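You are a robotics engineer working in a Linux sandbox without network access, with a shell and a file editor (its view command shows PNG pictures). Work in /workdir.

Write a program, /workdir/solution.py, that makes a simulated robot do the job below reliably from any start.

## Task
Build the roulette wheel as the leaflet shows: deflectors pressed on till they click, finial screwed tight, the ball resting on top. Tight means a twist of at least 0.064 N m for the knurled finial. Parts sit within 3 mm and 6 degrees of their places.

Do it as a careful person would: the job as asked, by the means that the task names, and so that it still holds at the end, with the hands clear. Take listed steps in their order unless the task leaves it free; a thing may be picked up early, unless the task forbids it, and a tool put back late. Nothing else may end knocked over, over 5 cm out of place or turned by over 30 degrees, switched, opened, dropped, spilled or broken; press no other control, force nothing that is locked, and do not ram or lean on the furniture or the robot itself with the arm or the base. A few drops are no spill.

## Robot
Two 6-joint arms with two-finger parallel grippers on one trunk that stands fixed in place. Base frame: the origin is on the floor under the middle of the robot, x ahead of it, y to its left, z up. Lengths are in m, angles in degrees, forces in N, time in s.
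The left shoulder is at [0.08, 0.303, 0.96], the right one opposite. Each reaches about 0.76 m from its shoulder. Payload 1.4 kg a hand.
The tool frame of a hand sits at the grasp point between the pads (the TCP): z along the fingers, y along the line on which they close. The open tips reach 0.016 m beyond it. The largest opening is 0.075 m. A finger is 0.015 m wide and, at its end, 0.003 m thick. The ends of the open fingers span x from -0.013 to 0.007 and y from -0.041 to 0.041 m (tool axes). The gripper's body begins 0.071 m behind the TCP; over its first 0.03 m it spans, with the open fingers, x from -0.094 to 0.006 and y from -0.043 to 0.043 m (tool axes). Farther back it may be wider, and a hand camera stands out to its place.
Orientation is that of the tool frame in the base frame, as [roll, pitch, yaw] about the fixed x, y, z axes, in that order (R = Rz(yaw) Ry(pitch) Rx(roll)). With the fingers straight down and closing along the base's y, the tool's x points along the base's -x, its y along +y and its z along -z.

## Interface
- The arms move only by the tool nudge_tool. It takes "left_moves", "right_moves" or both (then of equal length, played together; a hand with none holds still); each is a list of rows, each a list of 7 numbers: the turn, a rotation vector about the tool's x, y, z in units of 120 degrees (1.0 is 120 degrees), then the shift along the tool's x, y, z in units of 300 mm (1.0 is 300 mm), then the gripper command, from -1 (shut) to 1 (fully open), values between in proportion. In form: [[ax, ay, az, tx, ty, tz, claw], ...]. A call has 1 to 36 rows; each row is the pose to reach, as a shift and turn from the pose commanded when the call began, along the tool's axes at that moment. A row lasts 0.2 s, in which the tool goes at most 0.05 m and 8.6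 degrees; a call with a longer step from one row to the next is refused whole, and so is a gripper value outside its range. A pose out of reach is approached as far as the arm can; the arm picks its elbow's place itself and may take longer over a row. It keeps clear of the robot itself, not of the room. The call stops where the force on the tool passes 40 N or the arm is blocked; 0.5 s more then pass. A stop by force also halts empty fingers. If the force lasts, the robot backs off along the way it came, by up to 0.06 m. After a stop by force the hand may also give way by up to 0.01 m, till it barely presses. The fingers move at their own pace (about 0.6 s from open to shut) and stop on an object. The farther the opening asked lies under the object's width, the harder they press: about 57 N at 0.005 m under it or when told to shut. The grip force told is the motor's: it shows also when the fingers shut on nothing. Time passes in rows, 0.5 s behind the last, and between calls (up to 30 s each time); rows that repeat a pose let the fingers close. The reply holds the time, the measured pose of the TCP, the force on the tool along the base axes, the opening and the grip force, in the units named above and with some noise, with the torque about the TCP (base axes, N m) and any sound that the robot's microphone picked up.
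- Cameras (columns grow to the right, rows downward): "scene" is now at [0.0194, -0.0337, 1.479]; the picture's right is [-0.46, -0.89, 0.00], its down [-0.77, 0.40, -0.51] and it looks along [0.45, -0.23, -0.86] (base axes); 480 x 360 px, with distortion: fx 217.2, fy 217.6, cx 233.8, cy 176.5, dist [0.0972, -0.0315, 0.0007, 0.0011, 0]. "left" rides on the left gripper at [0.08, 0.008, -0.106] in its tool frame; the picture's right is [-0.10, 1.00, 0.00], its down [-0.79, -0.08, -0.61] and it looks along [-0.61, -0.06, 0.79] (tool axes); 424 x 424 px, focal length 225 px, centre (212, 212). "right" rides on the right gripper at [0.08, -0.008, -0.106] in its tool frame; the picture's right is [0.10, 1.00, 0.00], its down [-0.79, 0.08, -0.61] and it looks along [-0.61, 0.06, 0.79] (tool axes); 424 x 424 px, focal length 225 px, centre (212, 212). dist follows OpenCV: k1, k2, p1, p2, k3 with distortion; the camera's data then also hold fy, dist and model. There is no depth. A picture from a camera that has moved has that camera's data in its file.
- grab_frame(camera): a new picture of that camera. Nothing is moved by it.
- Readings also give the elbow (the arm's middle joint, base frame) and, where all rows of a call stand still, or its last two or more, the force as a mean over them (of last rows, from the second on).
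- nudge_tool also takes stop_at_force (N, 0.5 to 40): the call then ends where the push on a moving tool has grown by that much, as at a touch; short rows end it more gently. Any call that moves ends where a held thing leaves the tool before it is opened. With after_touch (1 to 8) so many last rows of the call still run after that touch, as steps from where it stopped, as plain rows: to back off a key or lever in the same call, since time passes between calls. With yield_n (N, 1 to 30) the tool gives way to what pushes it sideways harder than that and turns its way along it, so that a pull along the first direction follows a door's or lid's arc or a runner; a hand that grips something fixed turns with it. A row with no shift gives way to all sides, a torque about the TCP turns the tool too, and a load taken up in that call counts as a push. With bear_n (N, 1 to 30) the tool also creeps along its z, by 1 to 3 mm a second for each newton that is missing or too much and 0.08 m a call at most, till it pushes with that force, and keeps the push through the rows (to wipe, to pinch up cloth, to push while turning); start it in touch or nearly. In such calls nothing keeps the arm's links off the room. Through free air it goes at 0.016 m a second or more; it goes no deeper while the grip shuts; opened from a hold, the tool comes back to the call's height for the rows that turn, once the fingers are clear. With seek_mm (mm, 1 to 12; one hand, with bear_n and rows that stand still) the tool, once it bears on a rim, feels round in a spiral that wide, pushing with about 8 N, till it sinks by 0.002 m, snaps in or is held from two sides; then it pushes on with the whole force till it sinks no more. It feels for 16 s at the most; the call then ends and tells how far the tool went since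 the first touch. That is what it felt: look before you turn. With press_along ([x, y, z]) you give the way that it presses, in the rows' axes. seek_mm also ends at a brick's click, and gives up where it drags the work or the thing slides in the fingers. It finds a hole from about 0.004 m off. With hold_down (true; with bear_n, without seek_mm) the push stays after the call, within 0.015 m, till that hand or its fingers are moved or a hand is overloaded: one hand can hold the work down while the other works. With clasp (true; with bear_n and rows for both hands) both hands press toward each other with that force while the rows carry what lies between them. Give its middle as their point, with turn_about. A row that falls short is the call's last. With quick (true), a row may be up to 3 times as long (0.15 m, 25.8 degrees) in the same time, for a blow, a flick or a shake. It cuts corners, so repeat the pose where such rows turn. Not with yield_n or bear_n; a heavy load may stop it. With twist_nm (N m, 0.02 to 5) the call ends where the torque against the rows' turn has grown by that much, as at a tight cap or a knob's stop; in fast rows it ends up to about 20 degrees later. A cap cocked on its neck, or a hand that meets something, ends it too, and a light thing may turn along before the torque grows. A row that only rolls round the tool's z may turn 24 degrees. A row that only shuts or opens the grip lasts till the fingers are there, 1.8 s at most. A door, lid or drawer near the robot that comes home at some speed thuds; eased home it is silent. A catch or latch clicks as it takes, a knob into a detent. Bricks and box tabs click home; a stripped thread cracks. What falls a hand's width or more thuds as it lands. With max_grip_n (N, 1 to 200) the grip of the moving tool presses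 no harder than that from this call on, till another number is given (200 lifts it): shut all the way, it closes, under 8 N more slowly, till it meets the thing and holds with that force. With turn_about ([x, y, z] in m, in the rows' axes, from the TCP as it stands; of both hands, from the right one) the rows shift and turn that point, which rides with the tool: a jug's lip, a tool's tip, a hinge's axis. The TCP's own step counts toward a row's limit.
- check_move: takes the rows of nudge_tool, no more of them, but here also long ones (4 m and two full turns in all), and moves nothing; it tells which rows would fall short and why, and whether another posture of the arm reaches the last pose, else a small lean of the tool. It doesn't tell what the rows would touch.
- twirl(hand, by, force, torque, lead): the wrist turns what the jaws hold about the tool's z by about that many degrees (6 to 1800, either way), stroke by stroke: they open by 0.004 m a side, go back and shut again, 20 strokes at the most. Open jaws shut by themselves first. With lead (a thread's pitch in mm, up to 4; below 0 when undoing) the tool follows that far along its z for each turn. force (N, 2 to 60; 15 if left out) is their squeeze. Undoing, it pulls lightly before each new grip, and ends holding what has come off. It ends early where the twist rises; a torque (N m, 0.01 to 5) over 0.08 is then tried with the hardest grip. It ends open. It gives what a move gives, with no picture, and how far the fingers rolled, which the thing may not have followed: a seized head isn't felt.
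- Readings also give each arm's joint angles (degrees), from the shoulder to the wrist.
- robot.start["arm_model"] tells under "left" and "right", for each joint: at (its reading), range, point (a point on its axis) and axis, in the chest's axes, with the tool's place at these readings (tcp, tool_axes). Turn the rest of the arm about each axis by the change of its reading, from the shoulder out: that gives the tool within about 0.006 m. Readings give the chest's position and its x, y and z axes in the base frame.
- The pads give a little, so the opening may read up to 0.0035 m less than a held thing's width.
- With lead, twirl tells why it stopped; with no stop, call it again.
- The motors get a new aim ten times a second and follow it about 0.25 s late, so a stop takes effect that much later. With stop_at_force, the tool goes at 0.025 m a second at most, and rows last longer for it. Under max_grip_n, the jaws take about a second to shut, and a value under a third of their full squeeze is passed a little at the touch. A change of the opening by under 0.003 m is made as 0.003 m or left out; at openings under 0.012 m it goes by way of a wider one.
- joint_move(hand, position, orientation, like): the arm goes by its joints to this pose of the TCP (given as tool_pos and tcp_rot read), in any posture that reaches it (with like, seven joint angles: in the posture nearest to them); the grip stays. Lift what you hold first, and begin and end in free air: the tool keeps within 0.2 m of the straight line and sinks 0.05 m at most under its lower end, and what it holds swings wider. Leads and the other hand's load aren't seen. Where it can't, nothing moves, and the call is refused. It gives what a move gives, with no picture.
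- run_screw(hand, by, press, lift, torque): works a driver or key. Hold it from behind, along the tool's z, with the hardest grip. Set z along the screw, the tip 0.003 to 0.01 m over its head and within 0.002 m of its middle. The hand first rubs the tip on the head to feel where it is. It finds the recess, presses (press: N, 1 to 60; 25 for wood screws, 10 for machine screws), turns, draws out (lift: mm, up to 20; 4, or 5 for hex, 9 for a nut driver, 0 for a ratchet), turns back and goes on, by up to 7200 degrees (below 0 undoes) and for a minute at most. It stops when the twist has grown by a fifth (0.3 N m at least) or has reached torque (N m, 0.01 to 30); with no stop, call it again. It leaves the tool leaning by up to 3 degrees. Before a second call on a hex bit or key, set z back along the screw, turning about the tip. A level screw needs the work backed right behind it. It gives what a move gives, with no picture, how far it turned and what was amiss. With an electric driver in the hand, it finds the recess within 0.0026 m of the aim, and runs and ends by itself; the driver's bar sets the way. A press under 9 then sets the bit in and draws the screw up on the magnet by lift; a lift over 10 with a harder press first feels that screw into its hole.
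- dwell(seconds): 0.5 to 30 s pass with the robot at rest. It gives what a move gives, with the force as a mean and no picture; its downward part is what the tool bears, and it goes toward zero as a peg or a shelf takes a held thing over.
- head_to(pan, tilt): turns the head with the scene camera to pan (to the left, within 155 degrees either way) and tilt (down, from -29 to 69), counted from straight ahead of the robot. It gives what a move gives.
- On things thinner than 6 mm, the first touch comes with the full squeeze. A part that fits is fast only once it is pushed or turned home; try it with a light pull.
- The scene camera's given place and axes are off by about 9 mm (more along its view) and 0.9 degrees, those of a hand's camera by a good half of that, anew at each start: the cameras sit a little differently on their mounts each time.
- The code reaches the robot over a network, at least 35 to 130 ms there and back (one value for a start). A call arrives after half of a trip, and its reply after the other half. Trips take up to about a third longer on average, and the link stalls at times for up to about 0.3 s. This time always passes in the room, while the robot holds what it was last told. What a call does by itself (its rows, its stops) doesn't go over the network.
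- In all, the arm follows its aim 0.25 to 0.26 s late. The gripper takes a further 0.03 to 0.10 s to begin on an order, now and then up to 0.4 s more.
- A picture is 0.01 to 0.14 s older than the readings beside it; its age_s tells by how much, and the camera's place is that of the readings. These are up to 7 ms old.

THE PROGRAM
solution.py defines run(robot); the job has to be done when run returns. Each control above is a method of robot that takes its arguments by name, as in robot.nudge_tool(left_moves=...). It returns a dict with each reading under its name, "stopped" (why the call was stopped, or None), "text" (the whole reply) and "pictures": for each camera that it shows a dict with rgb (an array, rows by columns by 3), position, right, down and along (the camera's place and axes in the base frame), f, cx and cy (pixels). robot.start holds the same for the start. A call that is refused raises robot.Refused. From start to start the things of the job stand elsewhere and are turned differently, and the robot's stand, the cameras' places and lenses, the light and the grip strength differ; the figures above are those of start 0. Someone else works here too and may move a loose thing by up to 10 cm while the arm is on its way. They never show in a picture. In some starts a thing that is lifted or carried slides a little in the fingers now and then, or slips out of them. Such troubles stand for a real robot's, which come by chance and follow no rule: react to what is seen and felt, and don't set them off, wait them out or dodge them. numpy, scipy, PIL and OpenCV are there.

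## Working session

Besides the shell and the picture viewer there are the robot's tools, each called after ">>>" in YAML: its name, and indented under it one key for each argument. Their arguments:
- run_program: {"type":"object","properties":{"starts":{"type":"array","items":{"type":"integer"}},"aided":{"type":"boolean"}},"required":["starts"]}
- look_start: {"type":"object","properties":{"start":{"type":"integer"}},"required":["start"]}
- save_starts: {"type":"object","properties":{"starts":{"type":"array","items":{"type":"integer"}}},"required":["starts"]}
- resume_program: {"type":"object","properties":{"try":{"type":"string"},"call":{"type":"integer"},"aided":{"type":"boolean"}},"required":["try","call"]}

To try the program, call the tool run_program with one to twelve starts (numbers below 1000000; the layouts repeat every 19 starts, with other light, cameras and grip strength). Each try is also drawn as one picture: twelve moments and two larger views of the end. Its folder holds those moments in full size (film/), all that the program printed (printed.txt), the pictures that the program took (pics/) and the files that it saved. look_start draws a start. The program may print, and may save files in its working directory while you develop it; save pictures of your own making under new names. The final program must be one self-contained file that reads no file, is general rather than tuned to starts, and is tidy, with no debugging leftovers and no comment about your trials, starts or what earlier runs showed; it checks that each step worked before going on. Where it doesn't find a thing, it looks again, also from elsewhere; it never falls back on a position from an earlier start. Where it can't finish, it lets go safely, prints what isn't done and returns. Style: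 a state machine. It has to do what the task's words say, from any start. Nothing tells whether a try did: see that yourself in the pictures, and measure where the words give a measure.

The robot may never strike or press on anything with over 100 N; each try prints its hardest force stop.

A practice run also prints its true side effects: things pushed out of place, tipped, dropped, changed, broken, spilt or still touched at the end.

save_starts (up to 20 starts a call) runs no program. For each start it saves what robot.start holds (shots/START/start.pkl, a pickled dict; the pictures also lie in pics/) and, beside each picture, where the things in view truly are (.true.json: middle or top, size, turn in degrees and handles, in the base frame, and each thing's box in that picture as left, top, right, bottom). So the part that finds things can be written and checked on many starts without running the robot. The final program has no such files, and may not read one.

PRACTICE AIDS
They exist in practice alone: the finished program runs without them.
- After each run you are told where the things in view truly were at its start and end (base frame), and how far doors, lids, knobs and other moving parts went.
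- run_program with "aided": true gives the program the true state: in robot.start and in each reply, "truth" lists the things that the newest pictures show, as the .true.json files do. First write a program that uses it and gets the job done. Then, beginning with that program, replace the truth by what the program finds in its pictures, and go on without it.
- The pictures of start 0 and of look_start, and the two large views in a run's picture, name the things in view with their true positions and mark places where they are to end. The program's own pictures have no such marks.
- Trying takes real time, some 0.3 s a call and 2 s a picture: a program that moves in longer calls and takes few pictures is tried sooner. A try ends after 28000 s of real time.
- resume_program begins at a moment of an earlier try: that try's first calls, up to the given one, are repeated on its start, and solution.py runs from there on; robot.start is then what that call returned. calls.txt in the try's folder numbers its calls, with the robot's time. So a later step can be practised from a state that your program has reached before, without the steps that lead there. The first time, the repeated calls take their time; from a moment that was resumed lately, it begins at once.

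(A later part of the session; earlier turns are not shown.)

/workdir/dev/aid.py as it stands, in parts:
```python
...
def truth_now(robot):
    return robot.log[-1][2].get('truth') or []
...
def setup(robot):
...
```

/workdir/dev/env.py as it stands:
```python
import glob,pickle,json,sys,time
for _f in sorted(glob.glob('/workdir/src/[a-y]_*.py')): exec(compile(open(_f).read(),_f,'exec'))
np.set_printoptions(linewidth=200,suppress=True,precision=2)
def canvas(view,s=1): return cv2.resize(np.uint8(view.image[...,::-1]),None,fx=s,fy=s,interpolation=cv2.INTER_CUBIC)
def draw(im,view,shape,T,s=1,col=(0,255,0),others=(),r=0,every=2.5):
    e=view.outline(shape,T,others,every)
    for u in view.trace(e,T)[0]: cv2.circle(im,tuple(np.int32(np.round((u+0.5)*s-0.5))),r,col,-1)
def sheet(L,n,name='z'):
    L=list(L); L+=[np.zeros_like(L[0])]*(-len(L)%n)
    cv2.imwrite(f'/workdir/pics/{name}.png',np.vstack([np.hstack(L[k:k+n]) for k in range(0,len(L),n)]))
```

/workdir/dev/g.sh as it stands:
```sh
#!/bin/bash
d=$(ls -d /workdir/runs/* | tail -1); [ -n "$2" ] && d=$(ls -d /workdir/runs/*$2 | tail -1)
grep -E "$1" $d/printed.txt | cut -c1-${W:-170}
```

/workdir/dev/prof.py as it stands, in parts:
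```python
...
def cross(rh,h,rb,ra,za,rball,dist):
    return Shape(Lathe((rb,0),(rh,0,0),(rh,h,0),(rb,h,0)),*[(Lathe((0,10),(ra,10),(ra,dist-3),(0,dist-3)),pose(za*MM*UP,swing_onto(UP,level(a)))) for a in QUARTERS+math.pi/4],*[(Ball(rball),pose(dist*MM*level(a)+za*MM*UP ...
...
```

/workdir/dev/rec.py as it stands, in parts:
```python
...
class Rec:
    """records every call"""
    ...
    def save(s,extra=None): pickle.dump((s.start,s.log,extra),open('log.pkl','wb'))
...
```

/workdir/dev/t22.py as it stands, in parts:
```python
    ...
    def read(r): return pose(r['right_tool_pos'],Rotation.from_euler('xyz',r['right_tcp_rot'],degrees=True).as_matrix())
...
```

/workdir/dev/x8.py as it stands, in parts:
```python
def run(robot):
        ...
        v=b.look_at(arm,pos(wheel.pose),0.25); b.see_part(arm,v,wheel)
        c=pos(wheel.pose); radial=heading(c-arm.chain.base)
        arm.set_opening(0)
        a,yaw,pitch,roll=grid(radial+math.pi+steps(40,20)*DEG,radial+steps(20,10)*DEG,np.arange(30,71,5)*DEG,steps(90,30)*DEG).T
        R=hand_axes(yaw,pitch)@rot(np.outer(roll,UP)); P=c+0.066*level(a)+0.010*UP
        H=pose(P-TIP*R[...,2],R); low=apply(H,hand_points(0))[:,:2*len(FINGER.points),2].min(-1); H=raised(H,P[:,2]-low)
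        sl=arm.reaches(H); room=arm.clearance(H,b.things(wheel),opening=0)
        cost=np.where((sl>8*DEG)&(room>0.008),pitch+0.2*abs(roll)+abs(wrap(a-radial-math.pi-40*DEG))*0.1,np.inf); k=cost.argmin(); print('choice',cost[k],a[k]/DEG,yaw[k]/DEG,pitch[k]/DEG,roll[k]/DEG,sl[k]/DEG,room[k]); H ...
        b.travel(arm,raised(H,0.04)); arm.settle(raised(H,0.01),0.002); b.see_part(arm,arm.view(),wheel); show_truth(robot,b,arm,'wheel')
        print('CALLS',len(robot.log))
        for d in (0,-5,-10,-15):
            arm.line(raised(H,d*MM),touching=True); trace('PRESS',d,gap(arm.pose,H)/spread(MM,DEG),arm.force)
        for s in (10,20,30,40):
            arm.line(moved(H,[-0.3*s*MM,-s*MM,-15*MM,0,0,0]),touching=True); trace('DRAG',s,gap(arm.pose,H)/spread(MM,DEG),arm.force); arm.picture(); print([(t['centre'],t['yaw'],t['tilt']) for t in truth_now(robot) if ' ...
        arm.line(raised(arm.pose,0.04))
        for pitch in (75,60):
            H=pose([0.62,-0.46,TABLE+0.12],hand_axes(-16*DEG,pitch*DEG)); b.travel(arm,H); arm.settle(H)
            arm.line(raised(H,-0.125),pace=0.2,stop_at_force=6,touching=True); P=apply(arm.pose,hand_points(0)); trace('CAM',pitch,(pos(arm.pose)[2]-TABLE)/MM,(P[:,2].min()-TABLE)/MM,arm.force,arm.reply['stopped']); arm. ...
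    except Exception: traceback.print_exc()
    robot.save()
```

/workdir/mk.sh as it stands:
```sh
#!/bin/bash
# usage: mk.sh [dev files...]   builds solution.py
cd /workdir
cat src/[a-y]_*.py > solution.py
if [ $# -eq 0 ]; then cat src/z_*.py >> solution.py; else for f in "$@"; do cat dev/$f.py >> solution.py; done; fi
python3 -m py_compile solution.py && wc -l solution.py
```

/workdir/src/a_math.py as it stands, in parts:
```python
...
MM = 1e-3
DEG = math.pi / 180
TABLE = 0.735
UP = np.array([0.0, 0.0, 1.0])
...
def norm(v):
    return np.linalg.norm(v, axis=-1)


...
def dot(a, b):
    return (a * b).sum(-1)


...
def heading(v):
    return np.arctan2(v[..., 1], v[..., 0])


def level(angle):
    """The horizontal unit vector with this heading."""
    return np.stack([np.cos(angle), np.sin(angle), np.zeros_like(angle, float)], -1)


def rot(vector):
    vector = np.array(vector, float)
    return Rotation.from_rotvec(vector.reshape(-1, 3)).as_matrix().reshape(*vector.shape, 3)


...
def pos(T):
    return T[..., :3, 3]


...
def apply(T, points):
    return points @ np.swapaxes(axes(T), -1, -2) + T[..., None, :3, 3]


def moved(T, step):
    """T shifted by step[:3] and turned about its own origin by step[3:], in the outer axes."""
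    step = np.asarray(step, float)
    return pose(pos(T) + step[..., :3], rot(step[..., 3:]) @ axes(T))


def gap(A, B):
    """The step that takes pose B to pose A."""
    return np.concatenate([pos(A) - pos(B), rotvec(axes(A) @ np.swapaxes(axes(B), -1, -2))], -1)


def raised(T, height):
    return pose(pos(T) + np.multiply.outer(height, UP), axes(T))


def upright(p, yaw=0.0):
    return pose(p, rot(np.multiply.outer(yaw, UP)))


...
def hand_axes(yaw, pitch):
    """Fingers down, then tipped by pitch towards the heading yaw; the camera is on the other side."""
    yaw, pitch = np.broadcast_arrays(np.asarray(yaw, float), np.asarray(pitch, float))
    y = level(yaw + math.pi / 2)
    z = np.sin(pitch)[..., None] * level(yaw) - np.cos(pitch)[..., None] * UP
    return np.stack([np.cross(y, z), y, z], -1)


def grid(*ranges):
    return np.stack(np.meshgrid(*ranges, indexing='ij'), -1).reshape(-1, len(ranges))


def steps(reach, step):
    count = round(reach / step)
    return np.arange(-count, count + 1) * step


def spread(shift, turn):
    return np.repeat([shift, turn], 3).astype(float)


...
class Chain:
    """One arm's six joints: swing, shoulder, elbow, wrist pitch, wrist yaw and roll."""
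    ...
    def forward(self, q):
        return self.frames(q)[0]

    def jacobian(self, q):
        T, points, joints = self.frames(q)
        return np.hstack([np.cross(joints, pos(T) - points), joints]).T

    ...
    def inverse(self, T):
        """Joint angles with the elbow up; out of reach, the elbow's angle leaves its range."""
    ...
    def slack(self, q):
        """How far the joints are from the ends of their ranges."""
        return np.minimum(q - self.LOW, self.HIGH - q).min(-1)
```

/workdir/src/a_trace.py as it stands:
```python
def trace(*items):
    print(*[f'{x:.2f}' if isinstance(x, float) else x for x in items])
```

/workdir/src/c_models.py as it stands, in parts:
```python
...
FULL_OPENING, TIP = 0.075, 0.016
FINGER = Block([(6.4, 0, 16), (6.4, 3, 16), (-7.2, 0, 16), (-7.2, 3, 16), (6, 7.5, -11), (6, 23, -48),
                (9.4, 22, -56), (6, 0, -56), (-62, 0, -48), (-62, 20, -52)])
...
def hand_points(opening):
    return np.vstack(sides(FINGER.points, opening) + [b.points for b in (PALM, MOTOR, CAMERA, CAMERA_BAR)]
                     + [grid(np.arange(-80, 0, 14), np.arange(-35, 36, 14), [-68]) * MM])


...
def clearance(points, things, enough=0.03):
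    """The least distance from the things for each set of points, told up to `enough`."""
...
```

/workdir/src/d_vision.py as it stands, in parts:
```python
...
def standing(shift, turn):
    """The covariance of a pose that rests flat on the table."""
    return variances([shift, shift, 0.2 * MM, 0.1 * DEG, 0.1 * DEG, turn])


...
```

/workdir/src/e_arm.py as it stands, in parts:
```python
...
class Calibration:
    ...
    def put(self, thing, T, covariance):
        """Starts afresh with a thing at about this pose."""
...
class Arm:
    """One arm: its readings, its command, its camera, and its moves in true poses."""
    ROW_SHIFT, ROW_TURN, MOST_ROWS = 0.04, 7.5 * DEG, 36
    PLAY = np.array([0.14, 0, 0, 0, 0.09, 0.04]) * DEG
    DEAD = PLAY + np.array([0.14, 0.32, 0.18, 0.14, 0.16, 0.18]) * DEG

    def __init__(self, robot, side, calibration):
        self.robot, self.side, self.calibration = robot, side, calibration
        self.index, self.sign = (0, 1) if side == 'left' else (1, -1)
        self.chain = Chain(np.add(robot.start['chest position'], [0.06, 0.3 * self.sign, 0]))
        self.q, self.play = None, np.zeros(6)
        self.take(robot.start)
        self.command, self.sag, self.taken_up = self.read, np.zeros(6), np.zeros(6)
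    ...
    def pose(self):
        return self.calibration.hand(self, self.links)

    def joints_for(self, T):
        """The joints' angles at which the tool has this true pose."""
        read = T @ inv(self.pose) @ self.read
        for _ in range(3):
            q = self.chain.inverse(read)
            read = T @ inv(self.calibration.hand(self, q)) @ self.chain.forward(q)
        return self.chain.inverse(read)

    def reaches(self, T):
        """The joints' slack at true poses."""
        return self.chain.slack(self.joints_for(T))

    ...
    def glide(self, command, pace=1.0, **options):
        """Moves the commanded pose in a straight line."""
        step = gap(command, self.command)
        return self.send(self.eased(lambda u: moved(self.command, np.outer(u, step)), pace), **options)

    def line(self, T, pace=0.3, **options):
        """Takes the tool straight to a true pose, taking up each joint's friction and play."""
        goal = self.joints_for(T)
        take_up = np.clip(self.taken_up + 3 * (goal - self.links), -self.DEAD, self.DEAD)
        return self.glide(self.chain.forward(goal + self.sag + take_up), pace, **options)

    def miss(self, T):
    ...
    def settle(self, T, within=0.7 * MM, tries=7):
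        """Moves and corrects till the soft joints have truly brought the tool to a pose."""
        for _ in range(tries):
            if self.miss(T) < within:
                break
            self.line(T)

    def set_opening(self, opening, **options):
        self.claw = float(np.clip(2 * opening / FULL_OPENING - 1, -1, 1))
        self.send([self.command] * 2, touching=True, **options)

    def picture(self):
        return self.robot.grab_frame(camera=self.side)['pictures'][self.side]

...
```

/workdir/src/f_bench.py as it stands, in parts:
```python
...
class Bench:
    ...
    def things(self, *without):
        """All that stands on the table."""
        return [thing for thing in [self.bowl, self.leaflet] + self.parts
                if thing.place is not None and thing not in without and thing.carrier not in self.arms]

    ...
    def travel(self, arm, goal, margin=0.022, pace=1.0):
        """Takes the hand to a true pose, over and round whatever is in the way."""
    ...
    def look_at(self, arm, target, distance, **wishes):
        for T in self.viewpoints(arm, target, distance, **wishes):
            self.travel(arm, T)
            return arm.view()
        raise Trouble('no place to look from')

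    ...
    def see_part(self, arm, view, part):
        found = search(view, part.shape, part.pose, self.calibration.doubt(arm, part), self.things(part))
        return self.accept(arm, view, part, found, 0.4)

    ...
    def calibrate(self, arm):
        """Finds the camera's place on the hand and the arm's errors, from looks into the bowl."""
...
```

View /workdir/pics/z.png

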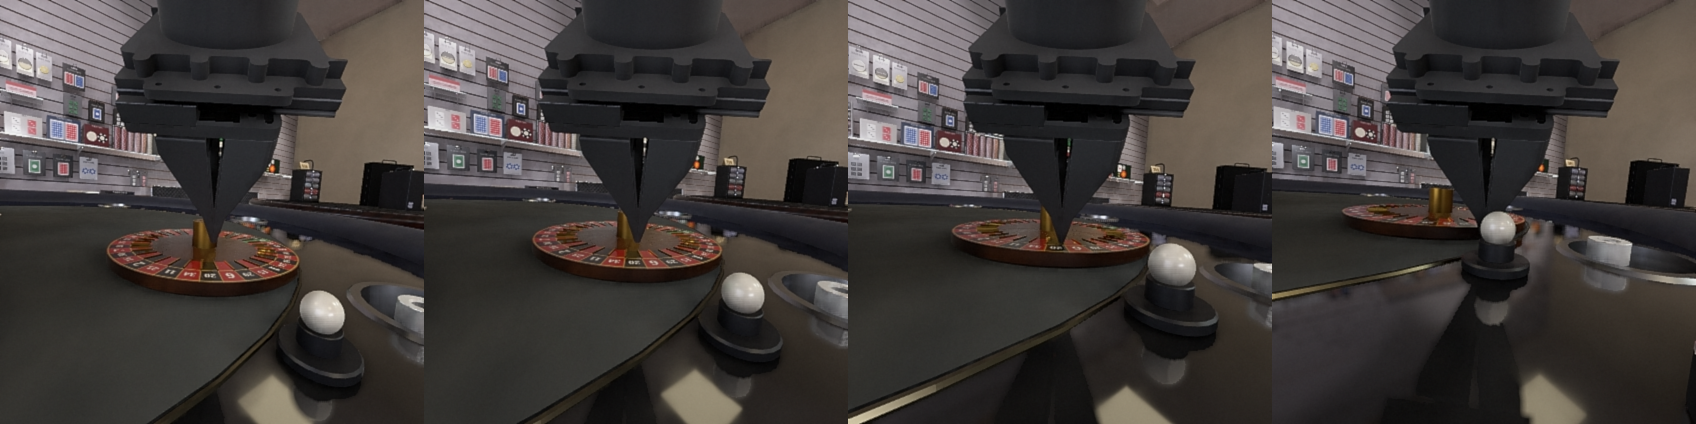

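View /workdir/runs/024_start2/film.png

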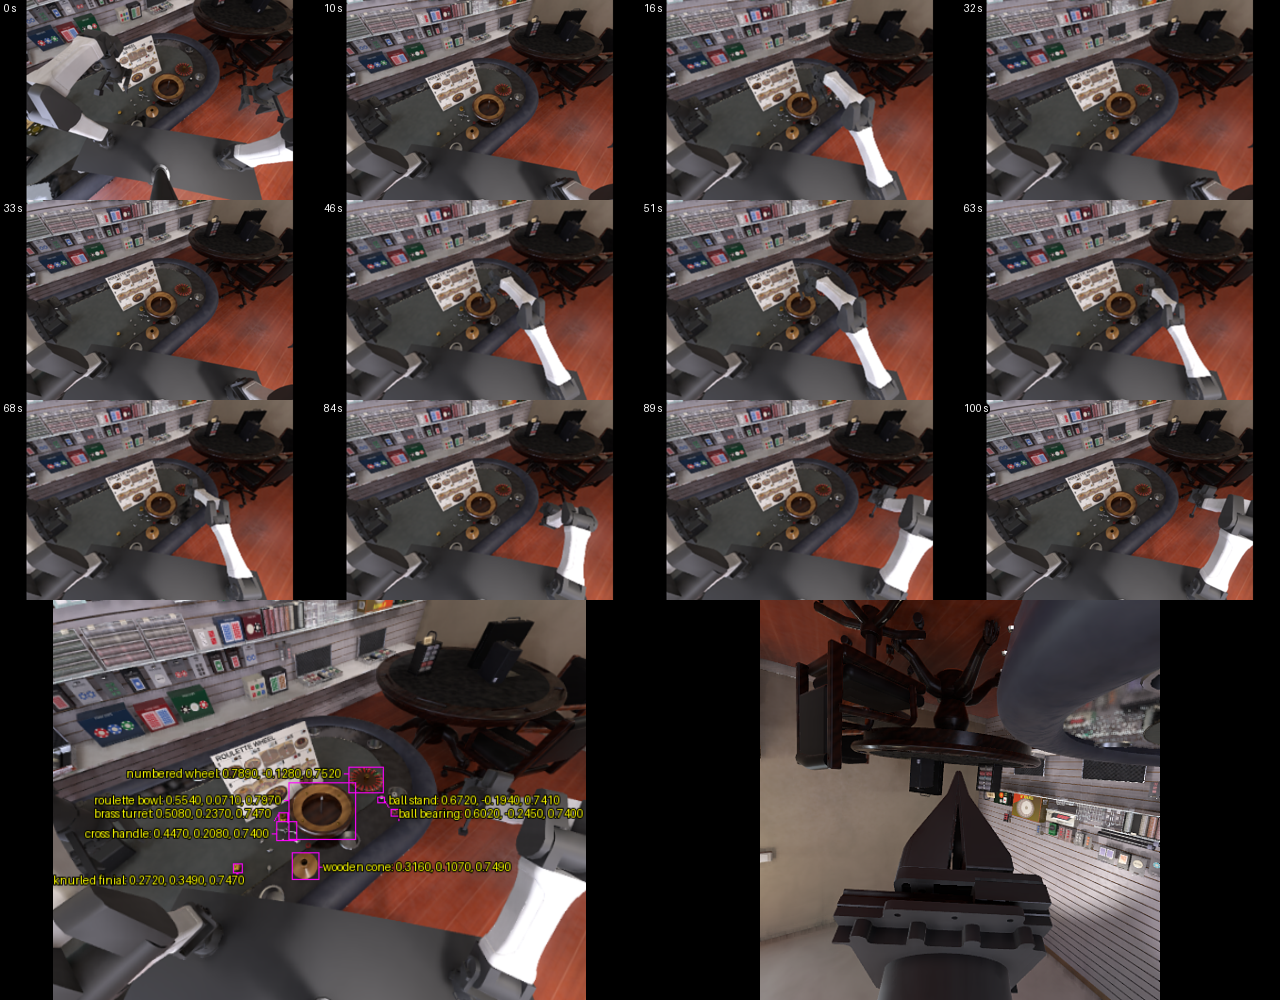

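```bash
cd /workdir; cat > dev/t23.py <<'E'
exec(open('/workdir/dev/env.py').read())
ch=Chain([0.06,-0.3,0.96])
for r in (0.3,0.38,0.45,0.5,0.55,0.58,0.62,0.66):
    out=[]
    for p in range(0,60,10):
        yaw=np.arange(-170,171,2)*DEG; R=hand_axes(yaw,p*DEG)
        H=pose(np.array([0.06+r,-0.3,TABLE+0.122])-TIP*R[...,2],R); ok=ch.slack(ch.inverse(H))>6*DEG
        out.append(f"{p}:{ok.sum()*2}{'' if ok[85] or not ok.any() else '*'}")
    print(r,out)
E
python3 dev/t23.py
python3 - <<'E'
s=open('/workdir/src/e_arm.py').read()
s=s.replace('''    DEAD = PLAY +''','''    STIFFNESS = np.array([80, 80, 80, 10, 10, 10])
    DEAD = PLAY +''')
s=s.replace('''    def line(self, T, pace=0.3, **options):
        """Takes the tool straight to a true pose, taking up each joint's friction and play."""
        goal = self.joints_for(T)
        take_up = np.clip(self.taken_up + 3 * (goal - self.links), -self.DEAD, self.DEAD)
        return self.glide(self.chain.forward(goal + self.sag + take_up), pace, **options)
''','''    def line(self, T, pace=0.3, push=(0, 0, 0), **options):
        """Takes the tool straight to a true pose, there to push with the fingertips by a force."""
        goal = self.joints_for(T)
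        take_up = np.clip(self.taken_up + 3 * (goal - self.links), -self.DEAD, self.DEAD)
        give = np.hstack([push, np.cross(TIP * T[:3, 2], push)]) @ self.chain.jacobian(goal) / self.STIFFNESS
        return self.glide(self.chain.forward(goal + self.sag + take_up + give), pace, **options)
''')
open('/workdir/src/e_arm.py','w').write(s)
s=open('/workdir/dev/x8.py').read()
a=s.index("        b.travel(arm,raised(H,0.04))"); b=s.index("    except Exception")
s=s[:a]+'''        b.travel(arm,raised(H,0.04)); arm.settle(raised(H,0.01),0.002)
        print('CALLS',len(robot.log))
        def tau(): return arm.chain.jacobian(arm.q).T@np.hstack([arm.force,arm.reply['right_ft_torque']]), (arm.chain.inverse(arm.command)-arm.q-arm.sag)
        for f in (0,3,6,9,12):
            arm.line(H,push=-f*UP,touching=True); trace('PRESS',f,gap(arm.pose,H)/spread(MM,DEG),arm.force,tau()[0],tau()[0]/tau()[1])
        for s in (10,20,30,40):
            arm.line(moved(H,[-0.3*s*MM,-s*MM,0,0,0,0]),push=[-1.5,-4,-12],touching=True); trace('DRAG',s,gap(arm.pose,H)/spread(MM,DEG),arm.force); arm.picture(); print([(t['centre'],t['yaw'],t['tilt']) for t in truth_now(robot) if 'wheel' in t['name']])
        arm.line(arm.pose,touching=True); arm.line(raised(arm.pose,0.04))
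        for pitch in (75,60):
            H=pose([0.60,-0.175,TABLE+0.13],hand_axes(15*DEG,pitch*DEG)); b.travel(arm,H); arm.settle(H)
            arm.line(raised(H,-0.125),pace=0.2,stop_at_force=4,touching=True); P=apply(arm.pose,hand_points(0)); trace('CAM',pitch,(pos(arm.pose)[2]-TABLE)/MM,(P[:,2].min()-TABLE)/MM,P[P[:,2].argmin()],gap(arm.pose,H)/spread(MM,DEG),arm.force,arm.reply['right_ft_torque'],arm.reply['stopped']); arm.line(H)
'''+s[b:]
open('/workdir/dev/x8.py','w').write(s)
E
./mk.sh rec aid x8
```

```text
0.3 ['0:238', '10:226', '20:214', '30:198', '40:182', '50:166']
0.38 ['0:238', '10:226', '20:214', '30:202', '40:190', '50:178']
0.45 ['0:234', '10:226', '20:218', '30:202', '40:186', '50:178']
0.5 ['0:52*', '10:178', '20:174', '30:174', '40:170', '50:166']
0.55 ['0:0', '10:0', '20:66', '30:126', '40:142', '50:146']
0.58 ['0:0', '10:0', '20:0', '30:82', '40:118', '50:130']
0.62 ['0:0', '10:0', '20:0', '30:0', '40:78', '50:106']
0.66 ['0:0', '10:0', '20:0', '30:0', '40:0', '50:70']
1273 solution.py
```

>>> run_program:
  starts: [2]
  aided: true

```text
start 2: the program ran to its end; ended at 92 s after 53 calls; force stops 1, the hardest at 40 N; side effects: none; picture: runs/025_start2/film.png
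truly, at the start (base frame, m): roulette bowl middle [0.535, 0.002, 0.797], turned -45.0 degrees; white spacer middle [0.703, -0.256, 0.741], turned 141.0 degrees; ball bearing middle [0.602, -0.245, 0.74], turned 100.0 degrees; numbered wheel middle [0.789, -0.128, 0.752], turned -52.0 degrees; wooden cone middle [0.316, 0.107, 0.749], turned -19.0 degrees; brass turret middle [0.508, 0.237, 0.747], turned -134.0 degrees; cross handle middle [0.447, 0.208, 0.74], turned -48.0 degrees; red collar middle [0.393, 0.105, 0.738], turned -134.0 degrees; roulette ball middle [0.672, -0.194, 0.753], turned -46.0 degrees; knurled finial middle [0.272, 0.349, 0.747], turned -32.0 degrees; diamond deflector middle [0.389, 0.294, 0.74], turned 169.0 degrees; diamond deflector middle [0.406, 0.15, 0.74], turned 99.0 degrees; diamond deflector middle [0.287, 0.235, 0.74], turned -167.0 degrees; diamond deflector middle [0.353, 0.249, 0.74], turned 111.0 degrees; roulette leaflet middle [0.68, 0.302, 0.868], turned -47.0 degrees
truly, at the end (base frame, m): roulette bowl middle [0.535, 0.002, 0.797], turned -45.0 degrees; white spacer middle [0.703, -0.256, 0.741], turned 141.0 degrees; ball bearing middle [0.602, -0.245, 0.74], turned 100.0 degrees; numbered wheel middle [0.79, -0.128, 0.752], turned -52.0 degrees; wooden cone middle [0.316, 0.107, 0.749], turned -19.0 degrees; brass turret middle [0.508, 0.237, 0.747], turned -134.0 degrees; cross handle middle [0.447, 0.208, 0.74], turned -48.0 degrees; red collar middle [0.393, 0.105, 0.738], turned -134.0 degrees; roulette ball middle [0.671, -0.194, 0.753], turned -46.0 degrees; knurled finial middle [0.272, 0.349, 0.747], turned -32.0 degrees; diamond deflector middle [0.389, 0.294, 0.74], turned 169.0 degrees; diamond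 deflector middle [0.406, 0.15, 0.74], turned 99.0 degrees; diamond deflector middle [0.287, 0.235, 0.74], turned -167.0 degrees; diamond deflector middle [0.353, 0.249, 0.74], turned 111.0 degrees; ball stand middle [0.671, -0.194, 0.741], turned -46.0 degrees
see bowl 1.35 225 8.10 [-5.17 17.9   3.87 -2.21 -3.06  6.44]
see bowl 1.29 200 1.61 [ 2.38  0.78  1.87 -0.03 -0.35  0.03]
see bowl 1.28 234 1.77 [ 1.92  0.88  0.1  -0.04 -0.19 -0.07]
see bowl 1.29 221 1.45 [ 0.59  0.23  2.09  0.03 -0.16  0.01]
see wheel 0.70 255 1.88 [-0.44 -3.89 -3.01 -0.21  0.05 -0.07]
choice 0.8203047484373349 213.82096476955567 13.820964769555685 45.0 0.0 8.28509947838195 0.010078949260443726
CALLS 22
PRESS 0 [ 1.07  0.72  0.04 -0.04 -0.02  0.03] [ 0.2 -1.5  0.7] [-1.   -0.42 -0.23 -0.06 -0.24 -0.09] [910.68  22.52  -4.97   2.05 -67.26  31.75]
PRESS 3 [-0.58  0.85  1.12 -0.01  0.42  0.14] [-2.7 -1.1  2.5] [-0.39 -1.17 -0.45  0.14 -0.12 -0.01] [  257.58 -1048.01    -6.89    14.14   -64.08     6.7 ]
PRESS 6 [-3.12  0.35 -2.57 -0.14  1.24  0.1 ] [ 0.6 -0.3  3.7] [-0.27 -2.56 -1.6  -0.66 -0.07 -0.04] [  79.39 -167.87  -16.73  -17.49   26.03   59.05]
PRESS 9 [-4.52  0.2  -4.64 -0.05  1.48 -0.04] [-2.3  0.1  9.4] [ 0.41 -5.78 -3.25 -0.94  0.07 -0.02] [ -76.96 -111.18  -40.18   -9.45  -21.14    7.79]
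PRESS 12 [ 1.35  1.64  1.92  0.33 -0.18  0.04] [-2.5 -0.3  1.4] [ 0.13 -0.47 -0.04  0.27  0.01  0.01] [  -67.33 -4775.46    -1.37    -8.51    -5.61    -2.25]
DRAG 10 [-18.51  -9.25  -7.9   -0.68   3.56  -0.1 ] [-6.6 -1.1  2.4]
[([0.79, -0.128, 0.752], -52.0, 0)]
DRAG 20 [-19.29 -13.24  -8.13   1.01   3.56   0.84] [-1.  0.  1.]
[([0.79, -0.128, 0.752], -52.0, 0)]
DRAG 30 [-22.65 -18.66  -8.18   1.24   3.2    1.02] [-1.4 -0.2  0.3]
[([0.79, -0.128, 0.752], -52.0, 0)]
DRAG 40 [-28.92 -26.85 -10.72   1.2    4.22   1.07] [-4.  -0.2  2.1]
[([0.79, -0.128, 0.752], -52.0, 0)]
CAM 75 93.28 21.75 [ 0.48 -0.18  0.76] [ -2.4   -0.1  -36.72  -0.17  -0.03   0.  ] [-0.9 -0.7  1.7] [-0.02, 0.09, -0.02] stopped in row 7 (right hand): the force on the tool changed by as much as was asked; the commanded pose now lies on the row's line, as far along as the tool got
CAM 60 52.62 15.82 [ 0.46 -0.19  0.75] [ -1.42  -0.77 -77.38  -0.2    0.53  -0.15] [-0.1 -0.5  0.7] [-0.07, 0.08, -0.05] stopped in row 13 (right hand): the force on the tool changed by as much as was asked; the commanded pose now lies on the row's line, as far along as the tool got
```

```bash
cd /workdir; cat > dev/x9.py <<'E'

def run(robot):
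    robot=Rec(robot)
    try:
        b=setup(robot); arm=b.arms[0]; arm.set_opening(0)
        def tau(): return arm.chain.jacobian(arm.q).T@np.hstack([arm.force,arm.reply['right_ft_torque']]), (arm.chain.inverse(arm.command)-arm.q-arm.sag)
        def spot(pitch,z):
            x,y,dy=grid(np.arange(-0.45,0.3,0.02),np.arange(-0.02,0.2,0.02),steps(30,15)*DEG).T
            P=apply(b.bowl.pose,np.column_stack([x,y,0*x+z])); R=hand_axes(heading(P-arm.chain.base)+dy,pitch*DEG); H=pose(P-TIP*R[...,2],R)
            room=clearance(apply(H,hand_points(0)),b.things(),0.04); sl=np.minimum(arm.reaches(H),arm.reaches(raised(H,0.08)))
            k=np.argmax(np.minimum(room/0.04,sl/(25*DEG))); print('spot',P[k],room[k],sl[k]/DEG); return H[k]
        H=raised(spot(30,0),3.4*MM)
        b.travel(arm,raised(H,0.05)); arm.settle(raised(H,0.005))
        for f in ([0,0,0],[0,0,-3],[0,0,-8],[0,0,-16],[0,0,-24],[0,6,-24],[0,-6,-24],[6,0,-24],[-6,0,-24],[0,0,-12],[0,0,-3]):
            arm.line(H,push=f,touching=True); t,d=tau(); trace('PRESS',f,gap(arm.pose,H)/spread(MM,DEG),arm.force,t,d/DEG,arm.reply['stopped'] or '')
        arm.line(raised(H,0.05))
        for pitch in (70,58):
            H=spot(pitch,0.01); b.travel(arm,raised(H,0.1)); arm.settle(raised(H,0.08))
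            for h in range(70,-10,-6):
                T=raised(H,h*MM); arm.line(T,touching=True); e=gap(arm.pose,T)/spread(MM,DEG); P=apply(arm.pose,hand_points(0))
                if abs(e[2])>2.5 or norm(e[3:])>0.7: trace('CAM',pitch,(pos(arm.pose)[2]-TABLE)/MM,(P[:,2].min()-TABLE)/MM,e,arm.force)
                if e[2]>8 or norm(e[3:])>2: break
            arm.line(raised(H,0.1))
    except Exception: traceback.print_exc()
    robot.save()
E
./mk.sh rec aid x9
```

```text
1264 solution.py
```

>>> run_program:
  starts: [3]
  aided: true

```text
start 3: the program ran to its end; ended at 108 s after 64 calls; force stops 0; side effects: none; picture: runs/026_start3/film.png
truly, at the start (base frame, m): roulette bowl middle [0.367, -0.317, 0.797], turned -92.0 degrees; white spacer middle [0.429, -0.496, 0.741], turned -48.0 degrees; numbered wheel middle [0.429, -0.66, 0.752], turned -112.0 degrees; wooden cone middle [0.346, -0.102, 0.755], turned -86.0 degrees; brass turret middle [0.571, -0.101, 0.747], turned -62.0 degrees; cross handle middle [0.421, -0.065, 0.74], turned -60.0 degrees; red collar middle [0.575, -0.143, 0.738], turned 55.0 degrees; roulette ball middle [0.258, -0.502, 0.753], turned -112.0 degrees; knurled finial middle [0.258, -0.124, 0.747], turned 122.0 degrees; diamond deflector middle [0.368, -0.144, 0.74], turned -157.0 degrees; diamond deflector middle [0.44, 0.014, 0.74], turned -98.0 degrees; diamond deflector middle [0.384, 0.105, 0.74], turned 0.0 degrees; diamond deflector middle [0.541, -0.01, 0.74], turned 96.0 degrees; ball stand middle [0.258, -0.502, 0.741], turned -112.0 degrees; roulette leaflet middle [0.696, -0.4, 0.868], turned -93.0 degrees; brown chip carrier middle [0.506, 0.72, 0.87], turned -60.0 degrees
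truly, at the end (base frame, m): roulette bowl middle [0.367, -0.317, 0.797], turned -92.0 degrees; ball bearing middle [0.265, -0.645, 0.74], turned 24.0 degrees; numbered wheel middle [0.429, -0.66, 0.752], turned -112.0 degrees; brass turret middle [0.571, -0.101, 0.747], turned -62.0 degrees; cross handle middle [0.421, -0.065, 0.74], turned -60.0 degrees; red collar middle [0.575, -0.143, 0.738], turned 55.0 degrees; knurled finial middle [0.258, -0.124, 0.747], turned 122.0 degrees; diamond deflector middle [0.44, 0.014, 0.74], turned -98.0 degrees; diamond deflector middle [0.384, 0.105, 0.74], turned 0.0 degrees; diamond deflector middle [0.541, -0.01, 0.74], turned 96.0 degrees; price card middle [0.528, 0.675, 0.96], turned -62.0 degrees
-3.9 -4.3  3.9] [ 0.02 -1.    0.56  1.02 -0.03 -0.13] [0.1  1.44 0.26 1.58 0.63 0.26] 
PRESS [0, 0, -8] [-1.64 -2.15 -2.79 -0.62  0.23  0.  ] [1.4 1.3 6.4] [-0.02 -3.95 -2.6  -0.91 -0.05 -0.03] [-0.21  3.13  1.49  3.69  0.78  0.21] 
PRESS [0, 0, -16] [-3.59 -3.54 -5.39 -1.02  0.81  0.09] [ 0.1  2.2 15.1] [ 0.83 -8.8  -5.31 -1.57  0.11  0.09] [-0.23  5.98  3.57  7.    0.98  0.08] 
PRESS [0, 0, -24] [-1.47 -1.18 -1.74 -0.42  0.29  0.01] [0.  0.4 3.8] [ 0.12 -2.19 -1.3  -0.36  0.01  0.06] [-0.11  0.86 -0.13 -0.68  0.08  0.08] stopped in row 8 (right hand): the arm was blocked (hand on something outside); the commanded pose is now the measured one
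PRESS [0, 6, -24] [-1.97 -0.53 -1.52  0.15  0.06  0.25] [0.9 1.3 1.9] [ 0.13 -1.35 -1.06 -0.48  0.04  0.04] [-0.11  0.86 -0.13 -0.68  0.08  0.08] stopped in row 15 (right hand): the arm was blocked (hand on something outside); the commanded pose is now the measured one
PRESS [0, -6, -24] [-1.39 -2.91 -2.06 -0.15 -0.47 -0.15] [-0.6 -1.3  4.8] [-0.24 -2.4  -1.09 -0.07 -0.12 -0.05] [-0.11  0.86 -0.13 -0.68  0.08  0.08] stopped in row 20 (right hand): the arm was blocked (hand on something outside); the commanded pose is now the measured one
PRESS [6, 0, -24] [-1.9  -3.48 -1.45 -0.46 -0.19 -0.15] [-1.4 -2.   2.1] [-0.18 -0.66  0.11  0.41 -0.08 -0.07] [-0.11  0.86 -0.13 -0.68  0.08  0.08] stopped in row 15 (right hand): the arm was blocked (hand on something outside); the commanded pose is now the measured one
PRESS [-6, 0, -24] [-4.49 -3.72 -1.88 -0.62  0.67  0.14] [-2.4 -1.8  3.4] [ 0.28 -1.27 -0.13  0.44  0.05  0.01] [-0.11  0.86 -0.13 -0.68  0.08  0.08] stopped in row 20 (right hand): the arm was blocked (hand on something outside); the commanded pose is now the measured one
PRESS [0, 0, -12] [-6.69 -5.31 -4.7  -1.71  1.42  0.28] [-0.2  0.  11.4] [ 0.09 -6.35 -3.57 -0.85 -0.05  0.02] [-0.18  4.87  2.87  3.74  0.59  0.23] 
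PRESS [0, 0, -3] [-5.4  -3.64 -1.8  -1.23  1.04  0.31] [-0.5 -0.8  1.5] [-0.13 -0.7  -0.24  0.04 -0.05  0.02] [-0.29  0.91  0.94 -0.3   0.27  0.34] 
spot [0.38 0.05 0.75] 0.04 25.067197750856675
CAM 70 52.93 -8.22 [-1.16 -1.81  3.37  0.09 -0.13  0.14] [-1.1 -2.1  6.1]
CAM 70 53.02 -8.29 [-1.64 -1.    9.46  0.02 -0.24  0.45] [-2.3 -3.1 10. ]
spot [0.36 0.05 0.75] 0.04 46.87236903513547
CAM 58 40.60 8.62 [-2.02 -2.48  0.03 -0.6   0.5  -0.1 ] [-0.2  0.3  0.7]
CAM 58 39.05 5.57 [-0.89 -0.62  4.48  0.16  0.05 -0.08] [-0.1 -0.8  1. ]
CAM 58 39.42 4.70 [ 0.3   1.64 10.85  0.5  -0.36  0.25] [-1.8 -2.4  7. ]
```

```bash
cd /workdir; W=220 dev/g.sh "PRESS|CAM|spot"
```

```text
spot [0.47 0.13 0.74] 0.04 31.968744494217667
PRESS [0, 0, 0] [-1.14 -1.04 -1.11 -0.19 -0.16  0.04] [-4.6 -5.   1. ] [ 0.02  0.8   1.77  1.45  0.01 -0.1 ] [ 0.05  0.63 -0.72  0.42  0.08  0.27] 
PRESS [0, 0, -3] [-1.21 -1.69 -2.5  -0.49  0.11  0.  ] [-3.9 -4.3  3.9] [ 0.02 -1.    0.56  1.02 -0.03 -0.13] [0.1  1.44 0.26 1.58 0.63 0.26] 
PRESS [0, 0, -8] [-1.64 -2.15 -2.79 -0.62  0.23  0.  ] [1.4 1.3 6.4] [-0.02 -3.95 -2.6  -0.91 -0.05 -0.03] [-0.21  3.13  1.49  3.69  0.78  0.21] 
PRESS [0, 0, -16] [-3.59 -3.54 -5.39 -1.02  0.81  0.09] [ 0.1  2.2 15.1] [ 0.83 -8.8  -5.31 -1.57  0.11  0.09] [-0.23  5.98  3.57  7.    0.98  0.08] 
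PRESS [0, 0, -24] [-1.47 -1.18 -1.74 -0.42  0.29  0.01] [0.  0.4 3.8] [ 0.12 -2.19 -1.3  -0.36  0.01  0.06] [-0.11  0.86 -0.13 -0.68  0.08  0.08] stopped in row 8 (right hand): the arm was blocked (hand on something outs
PRESS [0, 6, -24] [-1.97 -0.53 -1.52  0.15  0.06  0.25] [0.9 1.3 1.9] [ 0.13 -1.35 -1.06 -0.48  0.04  0.04] [-0.11  0.86 -0.13 -0.68  0.08  0.08] stopped in row 15 (right hand): the arm was blocked (hand on something out
PRESS [0, -6, -24] [-1.39 -2.91 -2.06 -0.15 -0.47 -0.15] [-0.6 -1.3  4.8] [-0.24 -2.4  -1.09 -0.07 -0.12 -0.05] [-0.11  0.86 -0.13 -0.68  0.08  0.08] stopped in row 20 (right hand): the arm was blocked (hand on something
PRESS [6, 0, -24] [-1.9  -3.48 -1.45 -0.46 -0.19 -0.15] [-1.4 -2.   2.1] [-0.18 -0.66  0.11  0.41 -0.08 -0.07] [-0.11  0.86 -0.13 -0.68  0.08  0.08] stopped in row 15 (right hand): the arm was blocked (hand on something 
PRESS [-6, 0, -24] [-4.49 -3.72 -1.88 -0.62  0.67  0.14] [-2.4 -1.8  3.4] [ 0.28 -1.27 -0.13  0.44  0.05  0.01] [-0.11  0.86 -0.13 -0.68  0.08  0.08] stopped in row 20 (right hand): the arm was blocked (hand on something
PRESS [0, 0, -12] [-6.69 -5.31 -4.7  -1.71  1.42  0.28] [-0.2  0.  11.4] [ 0.09 -6.35 -3.57 -0.85 -0.05  0.02] [-0.18  4.87  2.87  3.74  0.59  0.23] 
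PRESS [0, 0, -3] [-5.4  -3.64 -1.8  -1.23  1.04  0.31] [-0.5 -0.8  1.5] [-0.13 -0.7  -0.24  0.04 -0.05  0.02] [-0.29  0.91  0.94 -0.3   0.27  0.34] 
spot [0.38 0.05 0.75] 0.04 25.067197750856675
CAM 70 52.93 -8.22 [-1.16 -1.81  3.37  0.09 -0.13  0.14] [-1.1 -2.1  6.1]
CAM 70 53.02 -8.29 [-1.64 -1.    9.46  0.02 -0.24  0.45] [-2.3 -3.1 10. ]
spot [0.36 0.05 0.75] 0.04 46.87236903513547
CAM 58 40.60 8.62 [-2.02 -2.48  0.03 -0.6   0.5  -0.1 ] [-0.2  0.3  0.7]
CAM 58 39.05 5.57 [-0.89 -0.62  4.48  0.16  0.05 -0.08] [-0.1 -0.8  1. ]
CAM 58 39.42 4.70 [ 0.3   1.64 10.85  0.5  -0.36  0.25] [-1.8 -2.4  7. ]
```

```bash
cd /workdir; cat > dev/x9.py <<'E'

def run(robot):
    robot=Rec(robot)
    try:
        b=setup(robot); arm=b.arms[0]; arm.set_opening(0)
        wheel=[p for p in b.parts if p.kind.name=='wheel'][0]
        for pitch,roll,f,sgn in ((25,0,5,1),(45,0,8,-1),(55,90,6,1),(55,-90,6,-1)):
            v=b.look_at(arm,pos(wheel.pose),0.22); t=[t for t in truth_now(robot) if 'wheel' in t['name']][0]
            b.calibration.put(wheel,b.W@upright([*t['centre'][:2],TABLE]),standing(2*MM,0.1*DEG)); b.see_part(arm,v,wheel); print('WHEEL',t['centre'],t['yaw'])
            c=pos(wheel.pose); radial=heading(c-arm.chain.base); d=level(np.array(radial+sgn*110*DEG))
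            R=hand_axes(radial,pitch*DEG)@rot(roll*DEG*UP); P=c+0.045*d+0.010*UP
            H=pose(P-TIP*R[...,2],R); low=apply(H,hand_points(0))[:2*len(FINGER.points),2].min(-1); H=raised(H,P[2]-low)
            b.travel(arm,raised(H,0.05)); arm.settle(raised(H,0.005),0.002)
            for k in (0,0.5,1):
                arm.line(H,push=-k*f*UP,touching=True); trace('PRESS',k*f,gap(arm.pose,H)/spread(MM,DEG),arm.force)
            for s in (10,20,30):
                arm.line(pose(pos(H)+s*MM*d,R),push=f*(0.4*d-UP),touching=True); trace('DRAG',s,dot(pos(arm.pose)-pos(H),d)/MM,arm.force); arm.picture(); print('   ',[(dot(np.subtract(u['centre'],t['centre']),d)/MM,u['yaw'],u['tilt']) for u in truth_now(robot) if 'wheel' in u['name']])
            arm.line(arm.pose,touching=True); arm.line(raised(arm.pose,0.05))
    except Exception: traceback.print_exc()
    robot.save(); print(' '*1600)
E
./mk.sh rec aid x9
```

```text
1259 solution.py
```

>>> run_program:
  starts: [3]
  aided: true

```text
start 3: the program ran to its end; ended at 111 s after 79 calls; force stops 0; side effects: none; picture: runs/027_start3/film.png
truly, at the start (base frame, m): roulette bowl middle [0.367, -0.317, 0.797], turned -92.0 degrees; white spacer middle [0.429, -0.496, 0.741], turned -48.0 degrees; numbered wheel middle [0.429, -0.66, 0.752], turned -112.0 degrees; wooden cone middle [0.346, -0.102, 0.755], turned -86.0 degrees; brass turret middle [0.571, -0.101, 0.747], turned -62.0 degrees; cross handle middle [0.421, -0.065, 0.74], turned -60.0 degrees; red collar middle [0.575, -0.143, 0.738], turned 55.0 degrees; roulette ball middle [0.258, -0.502, 0.753], turned -112.0 degrees; knurled finial middle [0.258, -0.124, 0.747], turned 122.0 degrees; diamond deflector middle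 [0.368, -0.144, 0.74], turned -157.0 degrees; diamond deflector middle [0.44, 0.014, 0.74], turned -98.0 degrees; diamond deflector middle [0.384, 0.105, 0.74], turned 0.0 degrees; diamond deflector middle [0.541, -0.01, 0.74], turned 96.0 degrees; ball stand middle [0.258, -0.502, 0.741], turned -112.0 degrees; roulette leaflet middle [0.696, -0.4, 0.868], turned -93.0 degrees; brown chip carrier middle [0.506, 0.72, 0.87], turned -60.0 degrees
truly, at the end (base frame, m): roulette bowl middle [0.367, -0.317, 0.797], turned -92.0 degrees; white spacer middle [0.429, -0.496, 0.741], turned -48.0 degrees; ball bearing middle [0.265, -0.645, 0.74], turned 24.0 degrees; numbered wheel middle [0.428, -0.658, 0.752], turned -112.0 degrees; wooden cone middle [0.346, -0.102, 0.755], turned -86.0 degrees; brass turret middle [0.571, -0.101, 0.747], turned -62.0 degrees; cross handle middle [0.421, -0.065, 0.74], turned -60.0 degrees; red collar middle [0.575, -0.143, 0.738], turned 55.0 degrees; knurled finial middle [0.258, -0.124, 0.747], turned 122.0 degrees; diamond deflector middle [0.44, 0.014, 0.74], turned -98.0 degrees; diamond deflector middle [0.384, 0.105, 0.74], turned 0.0 degrees; diamond deflector middle [0.541, -0.01, 0.74], turned 96.0 degrees; ball stand middle [0.258, -0.502, 0.741], turned -112.0 degrees; roulette leaflet middle [0.696, -0.4, 0.868], turned -93.0 degrees
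 [-1.4  1.1  1.9]
PRESS 3.00 [-0.21  0.1  -2.21  0.14  0.39 -0.11] [ 1.  -0.8  0.1]
PRESS 6 [-1.99  0.1  -3.7   0.22  0.75 -0.12] [0.5 0.7 4.3]
DRAG 10 14.70 [-0.8 -1.6  6.1]
    [(np.float64(0.0), -112.0, 0)]
DRAG 20 22.78 [-1.6 -1.9  5.2]
    [(np.float64(0.9099559172797843), -112.0, 0)]
DRAG 30 33.82 [-0.9 -2.3  5.2]
    [(np.float64(1.3246609071310134), -112.0, 0)]
see wheel 0.93 265 0.72 [-0.54  0.12  0.18 -0.21 -0.1   0.  ]
WHEEL [0.429, -0.658, 0.752] -112.0
PRESS 0 [-0.75 -1.34  0.01 -0.01 -0.08 -0.3 ] [-1.2 -0.1  0.8]
PRESS 3.00 [-1.14  0.84 -3.3   0.32  0.28 -0.14] [ 0.3 -0.4  2. ]
PRESS 6 [-1.49  1.21 -3.96  0.5   0.53 -0.17] [-0.1 -0.6  5.5]
DRAG 10 13.30 [1.5 0.7 5.4]
    [(np.float64(0.9015635474025032), -112.0, 0)]
DRAG 20 22.05 [2.6 0.5 4.6]
    [(np.float64(0.9015635474025032), -112.0, 0)]
DRAG 30 32.29 [ 2.1 -0.1  3.4]
    [(np.float64(0.9015635474025032), -112.0, 0)]
```

```bash
cd /workdir; W=160 dev/g.sh "PRESS|DRAG|WHEEL|^    \[|Error|Trouble|see wheel"
```

```text
see wheel 0.92 265 5.07 [-2.24 -1.77  0.43 -0.84 -0.19 -0.13]
WHEEL [0.429, -0.66, 0.752] -112.0
PRESS 0 [ 1.11 -0.31  0.84 -0.24 -0.31 -0.04] [0.1 0.1 1.1]
PRESS 2.50 [ 0.91 -0.15  0.43 -0.11 -0.15 -0.03] [ 0.9 -0.7  3.8]
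PRESS 5 [ 0.55  0.06 -0.66 -0.03  0.03  0.06] [-0.2  0.3  6.6]
DRAG 10 6.17 [-1.8 -1.2  6.1]
    [(np.float64(0.0), -112.0, 0)]
DRAG 20 16.13 [ 0.4 -2.8  3.1]
    [(np.float64(0.9098441718115426), -112.0, 0)]
DRAG 30 23.37 [-0.4 -2.9  4.2]
    [(np.float64(0.9098441718115426), -112.0, 0)]
see wheel 0.96 266 3.23 [ 1.3   0.09  0.54 -0.47 -0.36  0.06]
WHEEL [0.429, -0.659, 0.752] -112.0
PRESS 0 [-1.05  1.03  1.05  0.11  0.1   0.04] [0.1 0.9 0.5]
PRESS 4.00 [-1.47  1.6  -1.13  0.19  0.16  0.04] [-0.6  0.5  4.9]
PRESS 8 [-2.33  2.08 -2.12  0.48  0.43  0.03] [-1.2  1.3  8.8]
DRAG 10 13.34 [2.7 0.4 8.4]
    [(np.float64(0.0), -112.0, 0)]
DRAG 20 21.67 [4.2 1.9 8. ]
    [(np.float64(0.9017302161704984), -112.0, 0)]
DRAG 30 32.52 [ 4.3 -1.3  6.9]
    [(np.float64(0.9017302161704984), -112.0, 0)]
see wheel 0.93 265 0.97 [ 0.53 -0.25 -0.11 -0.16 -0.23  0.02]
WHEEL [0.428, -0.659, 0.752] -112.0
PRESS 0 [ 1.13 -0.17 -1.53 -0.16 -0.01  0.15] [-1.4  1.1  1.9]
PRESS 3.00 [-0.21  0.1  -2.21  0.14  0.39 -0.11] [ 1.  -0.8  0.1]
PRESS 6 [-1.99  0.1  -3.7   0.22  0.75 -0.12] [0.5 0.7 4.3]
DRAG 10 14.70 [-0.8 -1.6  6.1]
    [(np.float64(0.0), -112.0, 0)]
DRAG 20 22.78 [-1.6 -1.9  5.2]
    [(np.float64(0.9099559172797843), -112.0, 0)]
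DRAG 30 33.82 [-0.9 -2.3  5.2]
    [(np.float64(1.3246609071310134), -112.0, 0)]
see wheel 0.93 265 0.72 [-0.54  0.12  0.18 -0.21 -0.1   0.  ]
WHEEL [0.429, -0.658, 0.752] -112.0
PRESS 0 [-0.75 -1.34  0.01 -0.01 -0.08 -0.3 ] [-1.2 -0.1  0.8]
PRESS 3.00 [-1.14  0.84 -3.3   0.32  0.28 -0.14] [ 0.3 -0.4  2. ]
PRESS 6 [-1.49  1.21 -3.96  0.5   0.53 -0.17] [-0.1 -0.6  5.5]
DRAG 10 13.30 [1.5 0.7 5.4]
    [(np.float64(0.9015635474025032), -112.0, 0)]
DRAG 20 22.05 [2.6 0.5 4.6]
    [(np.float64(0.9015635474025032), -112.0, 0)]
DRAG 30 32.29 [ 2.1 -0.1  3.4]
    [(np.float64(0.9015635474025032), -112.0, 0)]
```

```bash
cd /workdir; cat > dev/x9.py <<'E'

def run(robot):
    robot=Rec(robot)
    try:
        b=setup(robot); arm=b.arms[1]; b.calibrate(arm); arm.set_opening(0)
        P=apply(b.bowl.pose,np.array([[-0.58,0.25,0]]))[0]; yaw=heading(P-arm.chain.base); print('spot',P,norm((P-arm.chain.base)[:2]))
        for pitch,roll in ((30,0),(45,0),(52,0),(58,0),(64,0),(70,0),(80,0),(64,20),(64,-20),(70,45),(70,-45),(70,90),(80,90),(30,0)):
            R=hand_axes(yaw,pitch*DEG)@rot(roll*DEG*UP); H=pose(P-TIP*R[:,2],R); H=raised(H,TABLE-apply(H,hand_points(0))[:,2].min())
            b.travel(arm,raised(H,0.05)); arm.settle(raised(H,0.025),0.0015)
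            for h in range(15,-45,-10):
                T=raised(H,h*MM); arm.line(T,touching=True,pace=0.15); e=gap(arm.pose,T)/spread(MM,DEG); Q=apply(arm.pose,hand_points(0))
                if e[2]>5 or norm(e[3:])>1.2: break
            trace('CAM',pitch,roll,'true pitch',math.acos(-arm.pose[2,2])/DEG,'tcp',(pos(arm.pose)[2]-TABLE)/MM,'model',(Q[:,2].min()-TABLE)/MM,hand_points(0)[Q[:,2].argmin()]/MM,e,arm.force)
            arm.line(raised(H,0.05))
    except Exception: traceback.print_exc()
    robot.save(); print(' '*1600)
E
./mk.sh rec aid x9
```

```text
1255 solution.py
```

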